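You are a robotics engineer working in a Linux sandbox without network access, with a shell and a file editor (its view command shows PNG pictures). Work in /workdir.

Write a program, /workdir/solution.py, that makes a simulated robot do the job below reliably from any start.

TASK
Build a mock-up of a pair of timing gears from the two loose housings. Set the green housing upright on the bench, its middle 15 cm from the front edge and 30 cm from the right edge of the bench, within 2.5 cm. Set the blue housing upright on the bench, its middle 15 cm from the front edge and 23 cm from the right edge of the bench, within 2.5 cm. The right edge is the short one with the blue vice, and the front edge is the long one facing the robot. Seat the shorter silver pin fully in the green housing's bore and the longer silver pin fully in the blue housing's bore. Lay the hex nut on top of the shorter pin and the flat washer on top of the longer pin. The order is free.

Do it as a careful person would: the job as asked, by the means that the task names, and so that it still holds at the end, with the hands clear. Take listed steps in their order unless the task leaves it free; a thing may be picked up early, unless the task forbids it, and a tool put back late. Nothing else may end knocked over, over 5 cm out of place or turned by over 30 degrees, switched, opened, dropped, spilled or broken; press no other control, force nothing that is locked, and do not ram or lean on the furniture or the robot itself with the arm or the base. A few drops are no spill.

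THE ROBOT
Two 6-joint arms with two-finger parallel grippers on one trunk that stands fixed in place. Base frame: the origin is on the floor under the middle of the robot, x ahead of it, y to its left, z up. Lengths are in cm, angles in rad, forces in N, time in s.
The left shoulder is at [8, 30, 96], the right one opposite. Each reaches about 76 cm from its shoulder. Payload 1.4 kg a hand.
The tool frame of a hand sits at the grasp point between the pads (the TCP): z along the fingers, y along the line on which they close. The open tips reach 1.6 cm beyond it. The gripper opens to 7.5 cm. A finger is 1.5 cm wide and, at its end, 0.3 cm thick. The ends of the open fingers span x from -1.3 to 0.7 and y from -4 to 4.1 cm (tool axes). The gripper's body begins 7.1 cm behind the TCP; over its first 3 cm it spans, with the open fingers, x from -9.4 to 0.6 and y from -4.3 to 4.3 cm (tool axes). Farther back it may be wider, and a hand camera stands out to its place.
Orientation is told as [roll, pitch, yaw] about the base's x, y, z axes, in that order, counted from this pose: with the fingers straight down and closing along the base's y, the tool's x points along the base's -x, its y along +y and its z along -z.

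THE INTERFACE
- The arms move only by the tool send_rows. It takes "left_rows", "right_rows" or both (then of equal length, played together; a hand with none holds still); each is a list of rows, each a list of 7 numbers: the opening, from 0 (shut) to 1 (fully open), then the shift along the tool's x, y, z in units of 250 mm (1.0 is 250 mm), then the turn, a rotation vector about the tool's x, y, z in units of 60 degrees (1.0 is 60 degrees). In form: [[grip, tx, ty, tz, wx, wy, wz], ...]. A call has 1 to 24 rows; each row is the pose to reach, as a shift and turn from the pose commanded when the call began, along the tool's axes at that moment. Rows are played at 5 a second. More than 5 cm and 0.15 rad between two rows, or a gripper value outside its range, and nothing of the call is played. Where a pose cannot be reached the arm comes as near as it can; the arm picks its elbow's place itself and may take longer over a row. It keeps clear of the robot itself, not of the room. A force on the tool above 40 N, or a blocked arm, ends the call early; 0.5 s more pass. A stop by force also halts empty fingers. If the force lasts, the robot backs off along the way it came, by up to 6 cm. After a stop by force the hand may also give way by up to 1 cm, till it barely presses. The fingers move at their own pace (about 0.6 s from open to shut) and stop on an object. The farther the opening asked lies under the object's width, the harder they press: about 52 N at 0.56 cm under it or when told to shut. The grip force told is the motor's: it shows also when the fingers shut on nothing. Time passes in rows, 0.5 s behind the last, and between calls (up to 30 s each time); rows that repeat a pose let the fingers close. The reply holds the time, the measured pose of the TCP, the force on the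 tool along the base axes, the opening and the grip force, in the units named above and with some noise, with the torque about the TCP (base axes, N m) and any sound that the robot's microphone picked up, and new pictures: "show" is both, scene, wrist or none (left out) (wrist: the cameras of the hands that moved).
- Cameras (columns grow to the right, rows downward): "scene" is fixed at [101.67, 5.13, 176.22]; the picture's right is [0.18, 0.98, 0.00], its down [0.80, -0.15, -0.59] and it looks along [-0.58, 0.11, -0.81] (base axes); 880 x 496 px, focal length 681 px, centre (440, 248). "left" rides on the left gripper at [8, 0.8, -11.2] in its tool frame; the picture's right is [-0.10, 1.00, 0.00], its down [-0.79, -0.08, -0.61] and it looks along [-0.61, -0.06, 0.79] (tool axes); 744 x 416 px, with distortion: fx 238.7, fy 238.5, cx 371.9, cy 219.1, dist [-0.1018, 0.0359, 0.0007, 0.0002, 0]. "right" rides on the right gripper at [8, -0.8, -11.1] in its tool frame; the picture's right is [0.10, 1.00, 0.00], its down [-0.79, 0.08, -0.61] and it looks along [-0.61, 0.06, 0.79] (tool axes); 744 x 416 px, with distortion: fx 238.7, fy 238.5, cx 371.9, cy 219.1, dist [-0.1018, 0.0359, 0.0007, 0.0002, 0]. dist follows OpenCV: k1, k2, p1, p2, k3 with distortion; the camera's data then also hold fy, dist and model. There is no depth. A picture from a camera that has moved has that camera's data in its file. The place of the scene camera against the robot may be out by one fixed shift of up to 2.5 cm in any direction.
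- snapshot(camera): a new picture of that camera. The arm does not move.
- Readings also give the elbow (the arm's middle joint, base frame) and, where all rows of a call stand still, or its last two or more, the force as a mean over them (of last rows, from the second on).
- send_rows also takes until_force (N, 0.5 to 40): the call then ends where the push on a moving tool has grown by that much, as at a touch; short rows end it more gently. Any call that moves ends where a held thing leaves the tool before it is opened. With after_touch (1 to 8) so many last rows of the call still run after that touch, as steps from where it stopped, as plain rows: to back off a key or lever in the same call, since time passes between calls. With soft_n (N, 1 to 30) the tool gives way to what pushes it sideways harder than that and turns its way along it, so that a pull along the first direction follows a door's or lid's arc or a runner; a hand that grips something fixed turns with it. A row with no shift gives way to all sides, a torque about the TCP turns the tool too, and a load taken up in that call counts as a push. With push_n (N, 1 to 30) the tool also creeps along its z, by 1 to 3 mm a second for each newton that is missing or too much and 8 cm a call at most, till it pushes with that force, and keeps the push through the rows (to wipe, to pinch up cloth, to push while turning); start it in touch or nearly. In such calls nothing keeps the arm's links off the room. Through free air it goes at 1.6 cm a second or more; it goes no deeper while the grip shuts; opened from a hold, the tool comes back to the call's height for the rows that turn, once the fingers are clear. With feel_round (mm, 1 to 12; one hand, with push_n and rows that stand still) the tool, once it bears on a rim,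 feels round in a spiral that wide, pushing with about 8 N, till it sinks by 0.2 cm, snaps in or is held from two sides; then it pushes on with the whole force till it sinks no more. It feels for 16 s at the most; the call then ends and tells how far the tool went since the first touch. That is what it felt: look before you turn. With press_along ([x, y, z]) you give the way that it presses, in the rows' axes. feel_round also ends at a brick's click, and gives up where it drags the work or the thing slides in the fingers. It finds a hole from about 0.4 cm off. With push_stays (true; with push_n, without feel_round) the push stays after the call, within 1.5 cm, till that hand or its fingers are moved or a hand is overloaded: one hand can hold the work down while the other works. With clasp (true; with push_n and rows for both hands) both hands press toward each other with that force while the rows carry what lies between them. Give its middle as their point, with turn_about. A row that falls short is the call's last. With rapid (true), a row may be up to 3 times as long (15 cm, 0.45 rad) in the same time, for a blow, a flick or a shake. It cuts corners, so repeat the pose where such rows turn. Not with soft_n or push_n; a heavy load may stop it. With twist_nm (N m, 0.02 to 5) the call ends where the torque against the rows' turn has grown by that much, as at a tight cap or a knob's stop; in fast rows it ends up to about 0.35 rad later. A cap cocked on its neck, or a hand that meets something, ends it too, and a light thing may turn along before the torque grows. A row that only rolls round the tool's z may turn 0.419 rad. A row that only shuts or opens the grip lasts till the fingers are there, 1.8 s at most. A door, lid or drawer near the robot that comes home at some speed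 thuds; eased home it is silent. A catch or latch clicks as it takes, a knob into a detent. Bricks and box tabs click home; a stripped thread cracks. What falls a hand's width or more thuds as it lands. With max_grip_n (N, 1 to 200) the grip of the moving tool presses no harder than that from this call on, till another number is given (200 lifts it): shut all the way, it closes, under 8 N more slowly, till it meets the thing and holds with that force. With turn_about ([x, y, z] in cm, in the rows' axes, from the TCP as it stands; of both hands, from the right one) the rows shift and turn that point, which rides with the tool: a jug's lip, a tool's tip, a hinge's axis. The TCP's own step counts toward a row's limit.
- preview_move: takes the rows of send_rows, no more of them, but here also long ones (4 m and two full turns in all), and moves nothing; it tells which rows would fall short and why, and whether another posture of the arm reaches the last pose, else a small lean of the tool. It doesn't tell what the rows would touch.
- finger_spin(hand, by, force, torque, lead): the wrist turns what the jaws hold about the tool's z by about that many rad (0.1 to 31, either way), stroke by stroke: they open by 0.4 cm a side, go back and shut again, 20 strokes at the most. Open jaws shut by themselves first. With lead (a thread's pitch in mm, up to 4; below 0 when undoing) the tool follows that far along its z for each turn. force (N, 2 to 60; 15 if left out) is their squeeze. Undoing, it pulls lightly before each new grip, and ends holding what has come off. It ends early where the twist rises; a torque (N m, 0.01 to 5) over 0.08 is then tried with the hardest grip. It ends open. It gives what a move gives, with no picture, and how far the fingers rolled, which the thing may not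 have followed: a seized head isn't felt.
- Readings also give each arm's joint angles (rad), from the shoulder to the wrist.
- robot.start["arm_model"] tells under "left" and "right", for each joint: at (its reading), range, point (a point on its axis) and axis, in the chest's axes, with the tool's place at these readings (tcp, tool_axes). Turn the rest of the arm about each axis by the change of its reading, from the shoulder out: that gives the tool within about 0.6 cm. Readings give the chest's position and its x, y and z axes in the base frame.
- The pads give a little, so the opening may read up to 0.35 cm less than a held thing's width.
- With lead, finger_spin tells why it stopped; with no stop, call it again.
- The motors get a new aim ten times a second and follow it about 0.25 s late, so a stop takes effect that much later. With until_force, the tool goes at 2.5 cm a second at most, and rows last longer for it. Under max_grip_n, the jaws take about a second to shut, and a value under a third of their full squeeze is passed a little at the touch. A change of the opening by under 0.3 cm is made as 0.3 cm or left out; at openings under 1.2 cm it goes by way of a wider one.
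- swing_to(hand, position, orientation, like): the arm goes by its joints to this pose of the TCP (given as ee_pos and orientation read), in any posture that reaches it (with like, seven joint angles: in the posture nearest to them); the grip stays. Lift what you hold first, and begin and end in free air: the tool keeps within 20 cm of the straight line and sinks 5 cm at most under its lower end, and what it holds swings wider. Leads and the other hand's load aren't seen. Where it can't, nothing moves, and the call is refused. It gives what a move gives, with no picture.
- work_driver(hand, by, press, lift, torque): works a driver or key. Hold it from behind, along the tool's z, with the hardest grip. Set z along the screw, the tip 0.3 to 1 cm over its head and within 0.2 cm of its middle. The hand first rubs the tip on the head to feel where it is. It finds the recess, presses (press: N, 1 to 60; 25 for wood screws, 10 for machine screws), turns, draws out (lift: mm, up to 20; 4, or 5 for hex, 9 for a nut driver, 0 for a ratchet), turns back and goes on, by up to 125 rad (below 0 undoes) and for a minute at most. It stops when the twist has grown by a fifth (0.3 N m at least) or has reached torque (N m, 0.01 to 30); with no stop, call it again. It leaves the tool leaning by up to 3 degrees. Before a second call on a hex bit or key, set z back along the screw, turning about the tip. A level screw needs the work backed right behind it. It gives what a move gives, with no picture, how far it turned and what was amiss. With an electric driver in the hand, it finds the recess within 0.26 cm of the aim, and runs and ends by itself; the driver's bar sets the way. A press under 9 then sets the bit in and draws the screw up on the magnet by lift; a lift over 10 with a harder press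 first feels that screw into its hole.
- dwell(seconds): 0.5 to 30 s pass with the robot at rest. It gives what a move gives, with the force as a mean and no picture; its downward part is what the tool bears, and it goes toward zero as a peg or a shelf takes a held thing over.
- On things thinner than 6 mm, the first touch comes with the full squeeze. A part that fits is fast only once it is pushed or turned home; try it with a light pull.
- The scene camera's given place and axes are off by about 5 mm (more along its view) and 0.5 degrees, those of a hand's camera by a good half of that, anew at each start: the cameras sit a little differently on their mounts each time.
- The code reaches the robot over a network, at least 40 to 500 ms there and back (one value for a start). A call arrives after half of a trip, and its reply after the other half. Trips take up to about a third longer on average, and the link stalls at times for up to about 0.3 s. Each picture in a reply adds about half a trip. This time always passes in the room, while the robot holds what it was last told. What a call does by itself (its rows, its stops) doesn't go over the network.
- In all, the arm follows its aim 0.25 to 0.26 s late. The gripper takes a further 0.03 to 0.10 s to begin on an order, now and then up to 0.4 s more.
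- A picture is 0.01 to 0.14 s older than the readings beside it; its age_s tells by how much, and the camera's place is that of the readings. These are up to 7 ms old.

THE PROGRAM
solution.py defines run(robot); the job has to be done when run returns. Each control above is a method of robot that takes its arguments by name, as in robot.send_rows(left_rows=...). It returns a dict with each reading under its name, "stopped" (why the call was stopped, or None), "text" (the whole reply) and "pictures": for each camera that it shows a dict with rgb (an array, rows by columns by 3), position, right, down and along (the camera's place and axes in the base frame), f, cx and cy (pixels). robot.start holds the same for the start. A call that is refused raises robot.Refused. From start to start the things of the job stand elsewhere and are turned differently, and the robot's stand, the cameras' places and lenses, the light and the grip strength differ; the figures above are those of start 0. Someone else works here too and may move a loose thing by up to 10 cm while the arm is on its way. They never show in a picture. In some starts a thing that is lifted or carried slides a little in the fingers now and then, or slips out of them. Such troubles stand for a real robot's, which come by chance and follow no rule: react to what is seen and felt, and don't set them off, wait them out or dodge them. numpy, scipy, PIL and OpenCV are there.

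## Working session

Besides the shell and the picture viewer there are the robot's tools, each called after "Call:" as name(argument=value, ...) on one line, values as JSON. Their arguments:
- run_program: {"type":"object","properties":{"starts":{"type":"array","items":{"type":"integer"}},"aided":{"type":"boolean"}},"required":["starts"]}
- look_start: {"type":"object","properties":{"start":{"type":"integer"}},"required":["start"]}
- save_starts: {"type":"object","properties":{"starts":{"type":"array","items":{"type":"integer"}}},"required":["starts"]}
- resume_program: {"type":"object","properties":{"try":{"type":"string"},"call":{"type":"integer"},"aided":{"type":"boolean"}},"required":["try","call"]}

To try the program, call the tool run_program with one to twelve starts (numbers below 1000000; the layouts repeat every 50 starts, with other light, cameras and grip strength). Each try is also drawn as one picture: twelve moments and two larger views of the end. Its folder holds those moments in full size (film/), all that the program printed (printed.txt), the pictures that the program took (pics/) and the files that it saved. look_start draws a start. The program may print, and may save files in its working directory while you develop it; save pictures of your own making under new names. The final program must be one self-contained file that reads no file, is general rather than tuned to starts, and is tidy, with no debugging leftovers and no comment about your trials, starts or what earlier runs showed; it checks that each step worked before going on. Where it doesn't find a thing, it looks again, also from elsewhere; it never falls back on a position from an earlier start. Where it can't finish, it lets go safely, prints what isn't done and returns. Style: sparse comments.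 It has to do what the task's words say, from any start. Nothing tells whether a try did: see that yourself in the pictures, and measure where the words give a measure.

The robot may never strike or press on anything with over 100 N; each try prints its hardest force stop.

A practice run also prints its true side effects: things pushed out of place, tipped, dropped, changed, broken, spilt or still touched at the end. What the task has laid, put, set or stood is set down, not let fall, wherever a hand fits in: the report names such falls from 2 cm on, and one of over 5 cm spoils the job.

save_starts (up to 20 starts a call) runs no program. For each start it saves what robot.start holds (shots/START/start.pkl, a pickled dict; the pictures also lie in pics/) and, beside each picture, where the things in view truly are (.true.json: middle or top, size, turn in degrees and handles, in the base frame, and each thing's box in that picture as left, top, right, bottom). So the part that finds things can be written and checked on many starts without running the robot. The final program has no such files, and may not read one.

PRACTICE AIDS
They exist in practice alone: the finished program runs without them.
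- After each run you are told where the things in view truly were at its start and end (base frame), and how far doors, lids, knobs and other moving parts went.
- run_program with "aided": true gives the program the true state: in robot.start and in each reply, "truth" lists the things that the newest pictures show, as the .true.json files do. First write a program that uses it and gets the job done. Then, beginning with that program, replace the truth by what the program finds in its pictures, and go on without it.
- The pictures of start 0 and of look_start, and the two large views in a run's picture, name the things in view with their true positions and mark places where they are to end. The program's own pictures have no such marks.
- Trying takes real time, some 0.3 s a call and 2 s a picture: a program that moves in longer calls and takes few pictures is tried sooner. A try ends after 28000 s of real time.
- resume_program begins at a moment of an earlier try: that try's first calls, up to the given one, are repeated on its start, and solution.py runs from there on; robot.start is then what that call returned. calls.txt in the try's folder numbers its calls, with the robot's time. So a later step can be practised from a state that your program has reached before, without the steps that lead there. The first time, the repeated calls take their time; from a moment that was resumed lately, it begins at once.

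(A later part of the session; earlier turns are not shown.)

View /workdir/tmp/a.png

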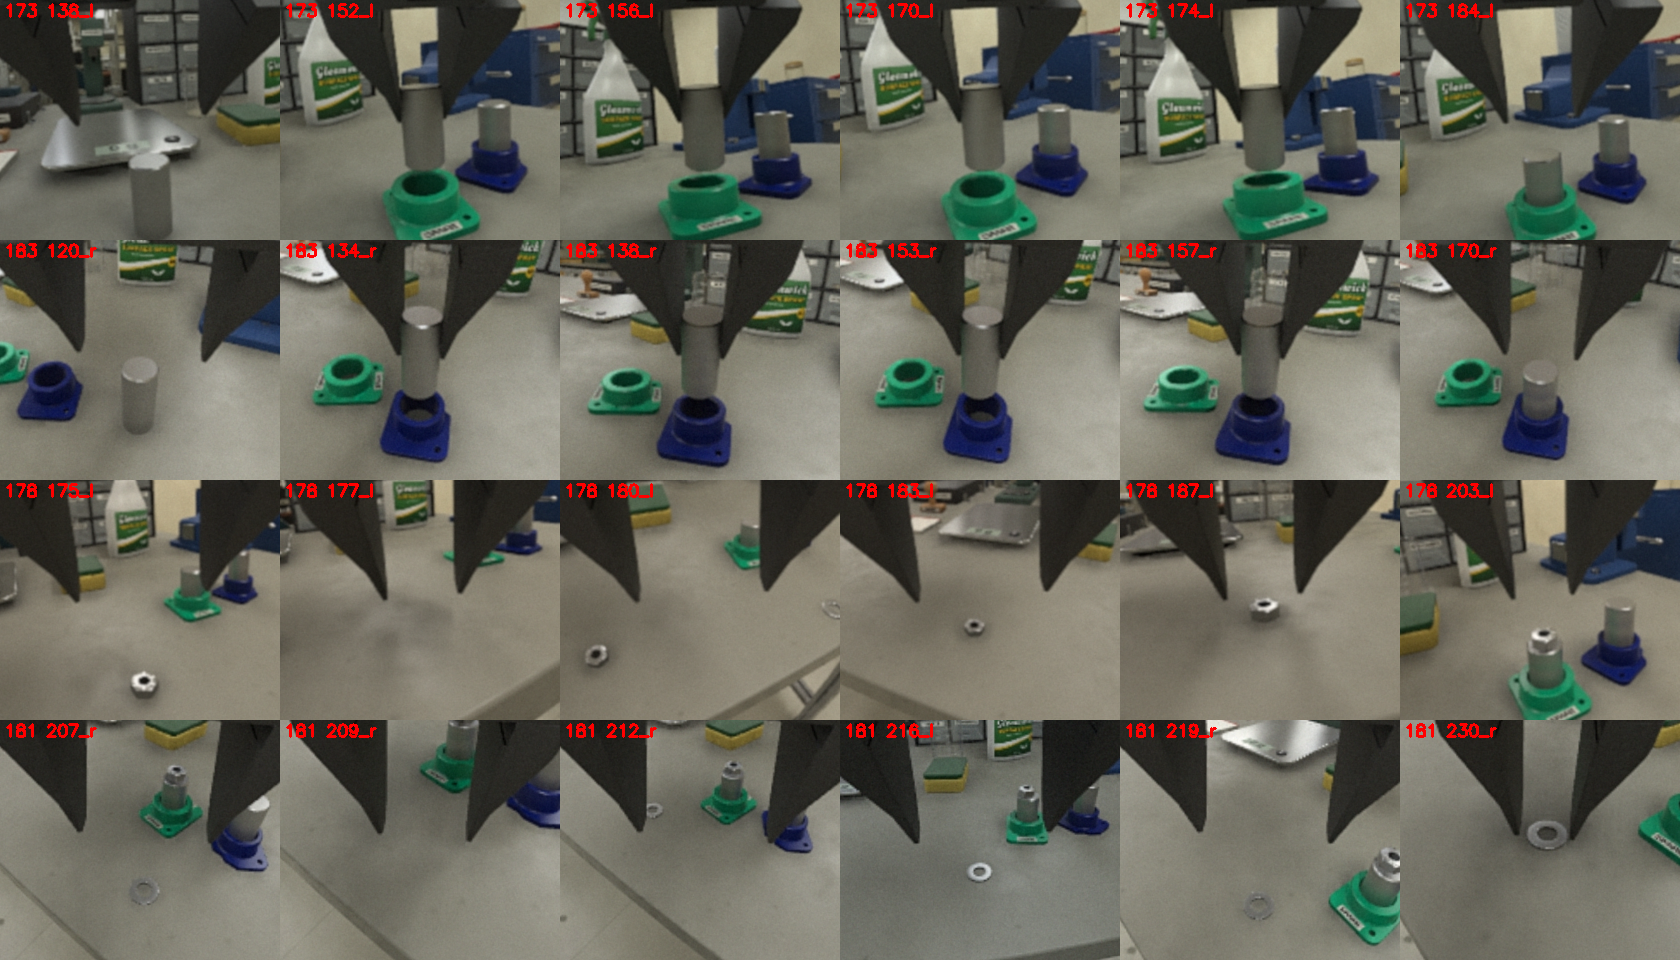

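```bash
cd /workdir && md5sum solution.py && wc -l solution.py && python3 -m py_compile solution.py && echo compiled && grep -nE "open\(|truth|pickle|imwrite|np\.(save|load)" solution.py || echo "no file access / truth use"
```

```text
b73e6121d918ae09201139e0d657fc6d  solution.py
1560 solution.py
compiled
no file access / truth use
```

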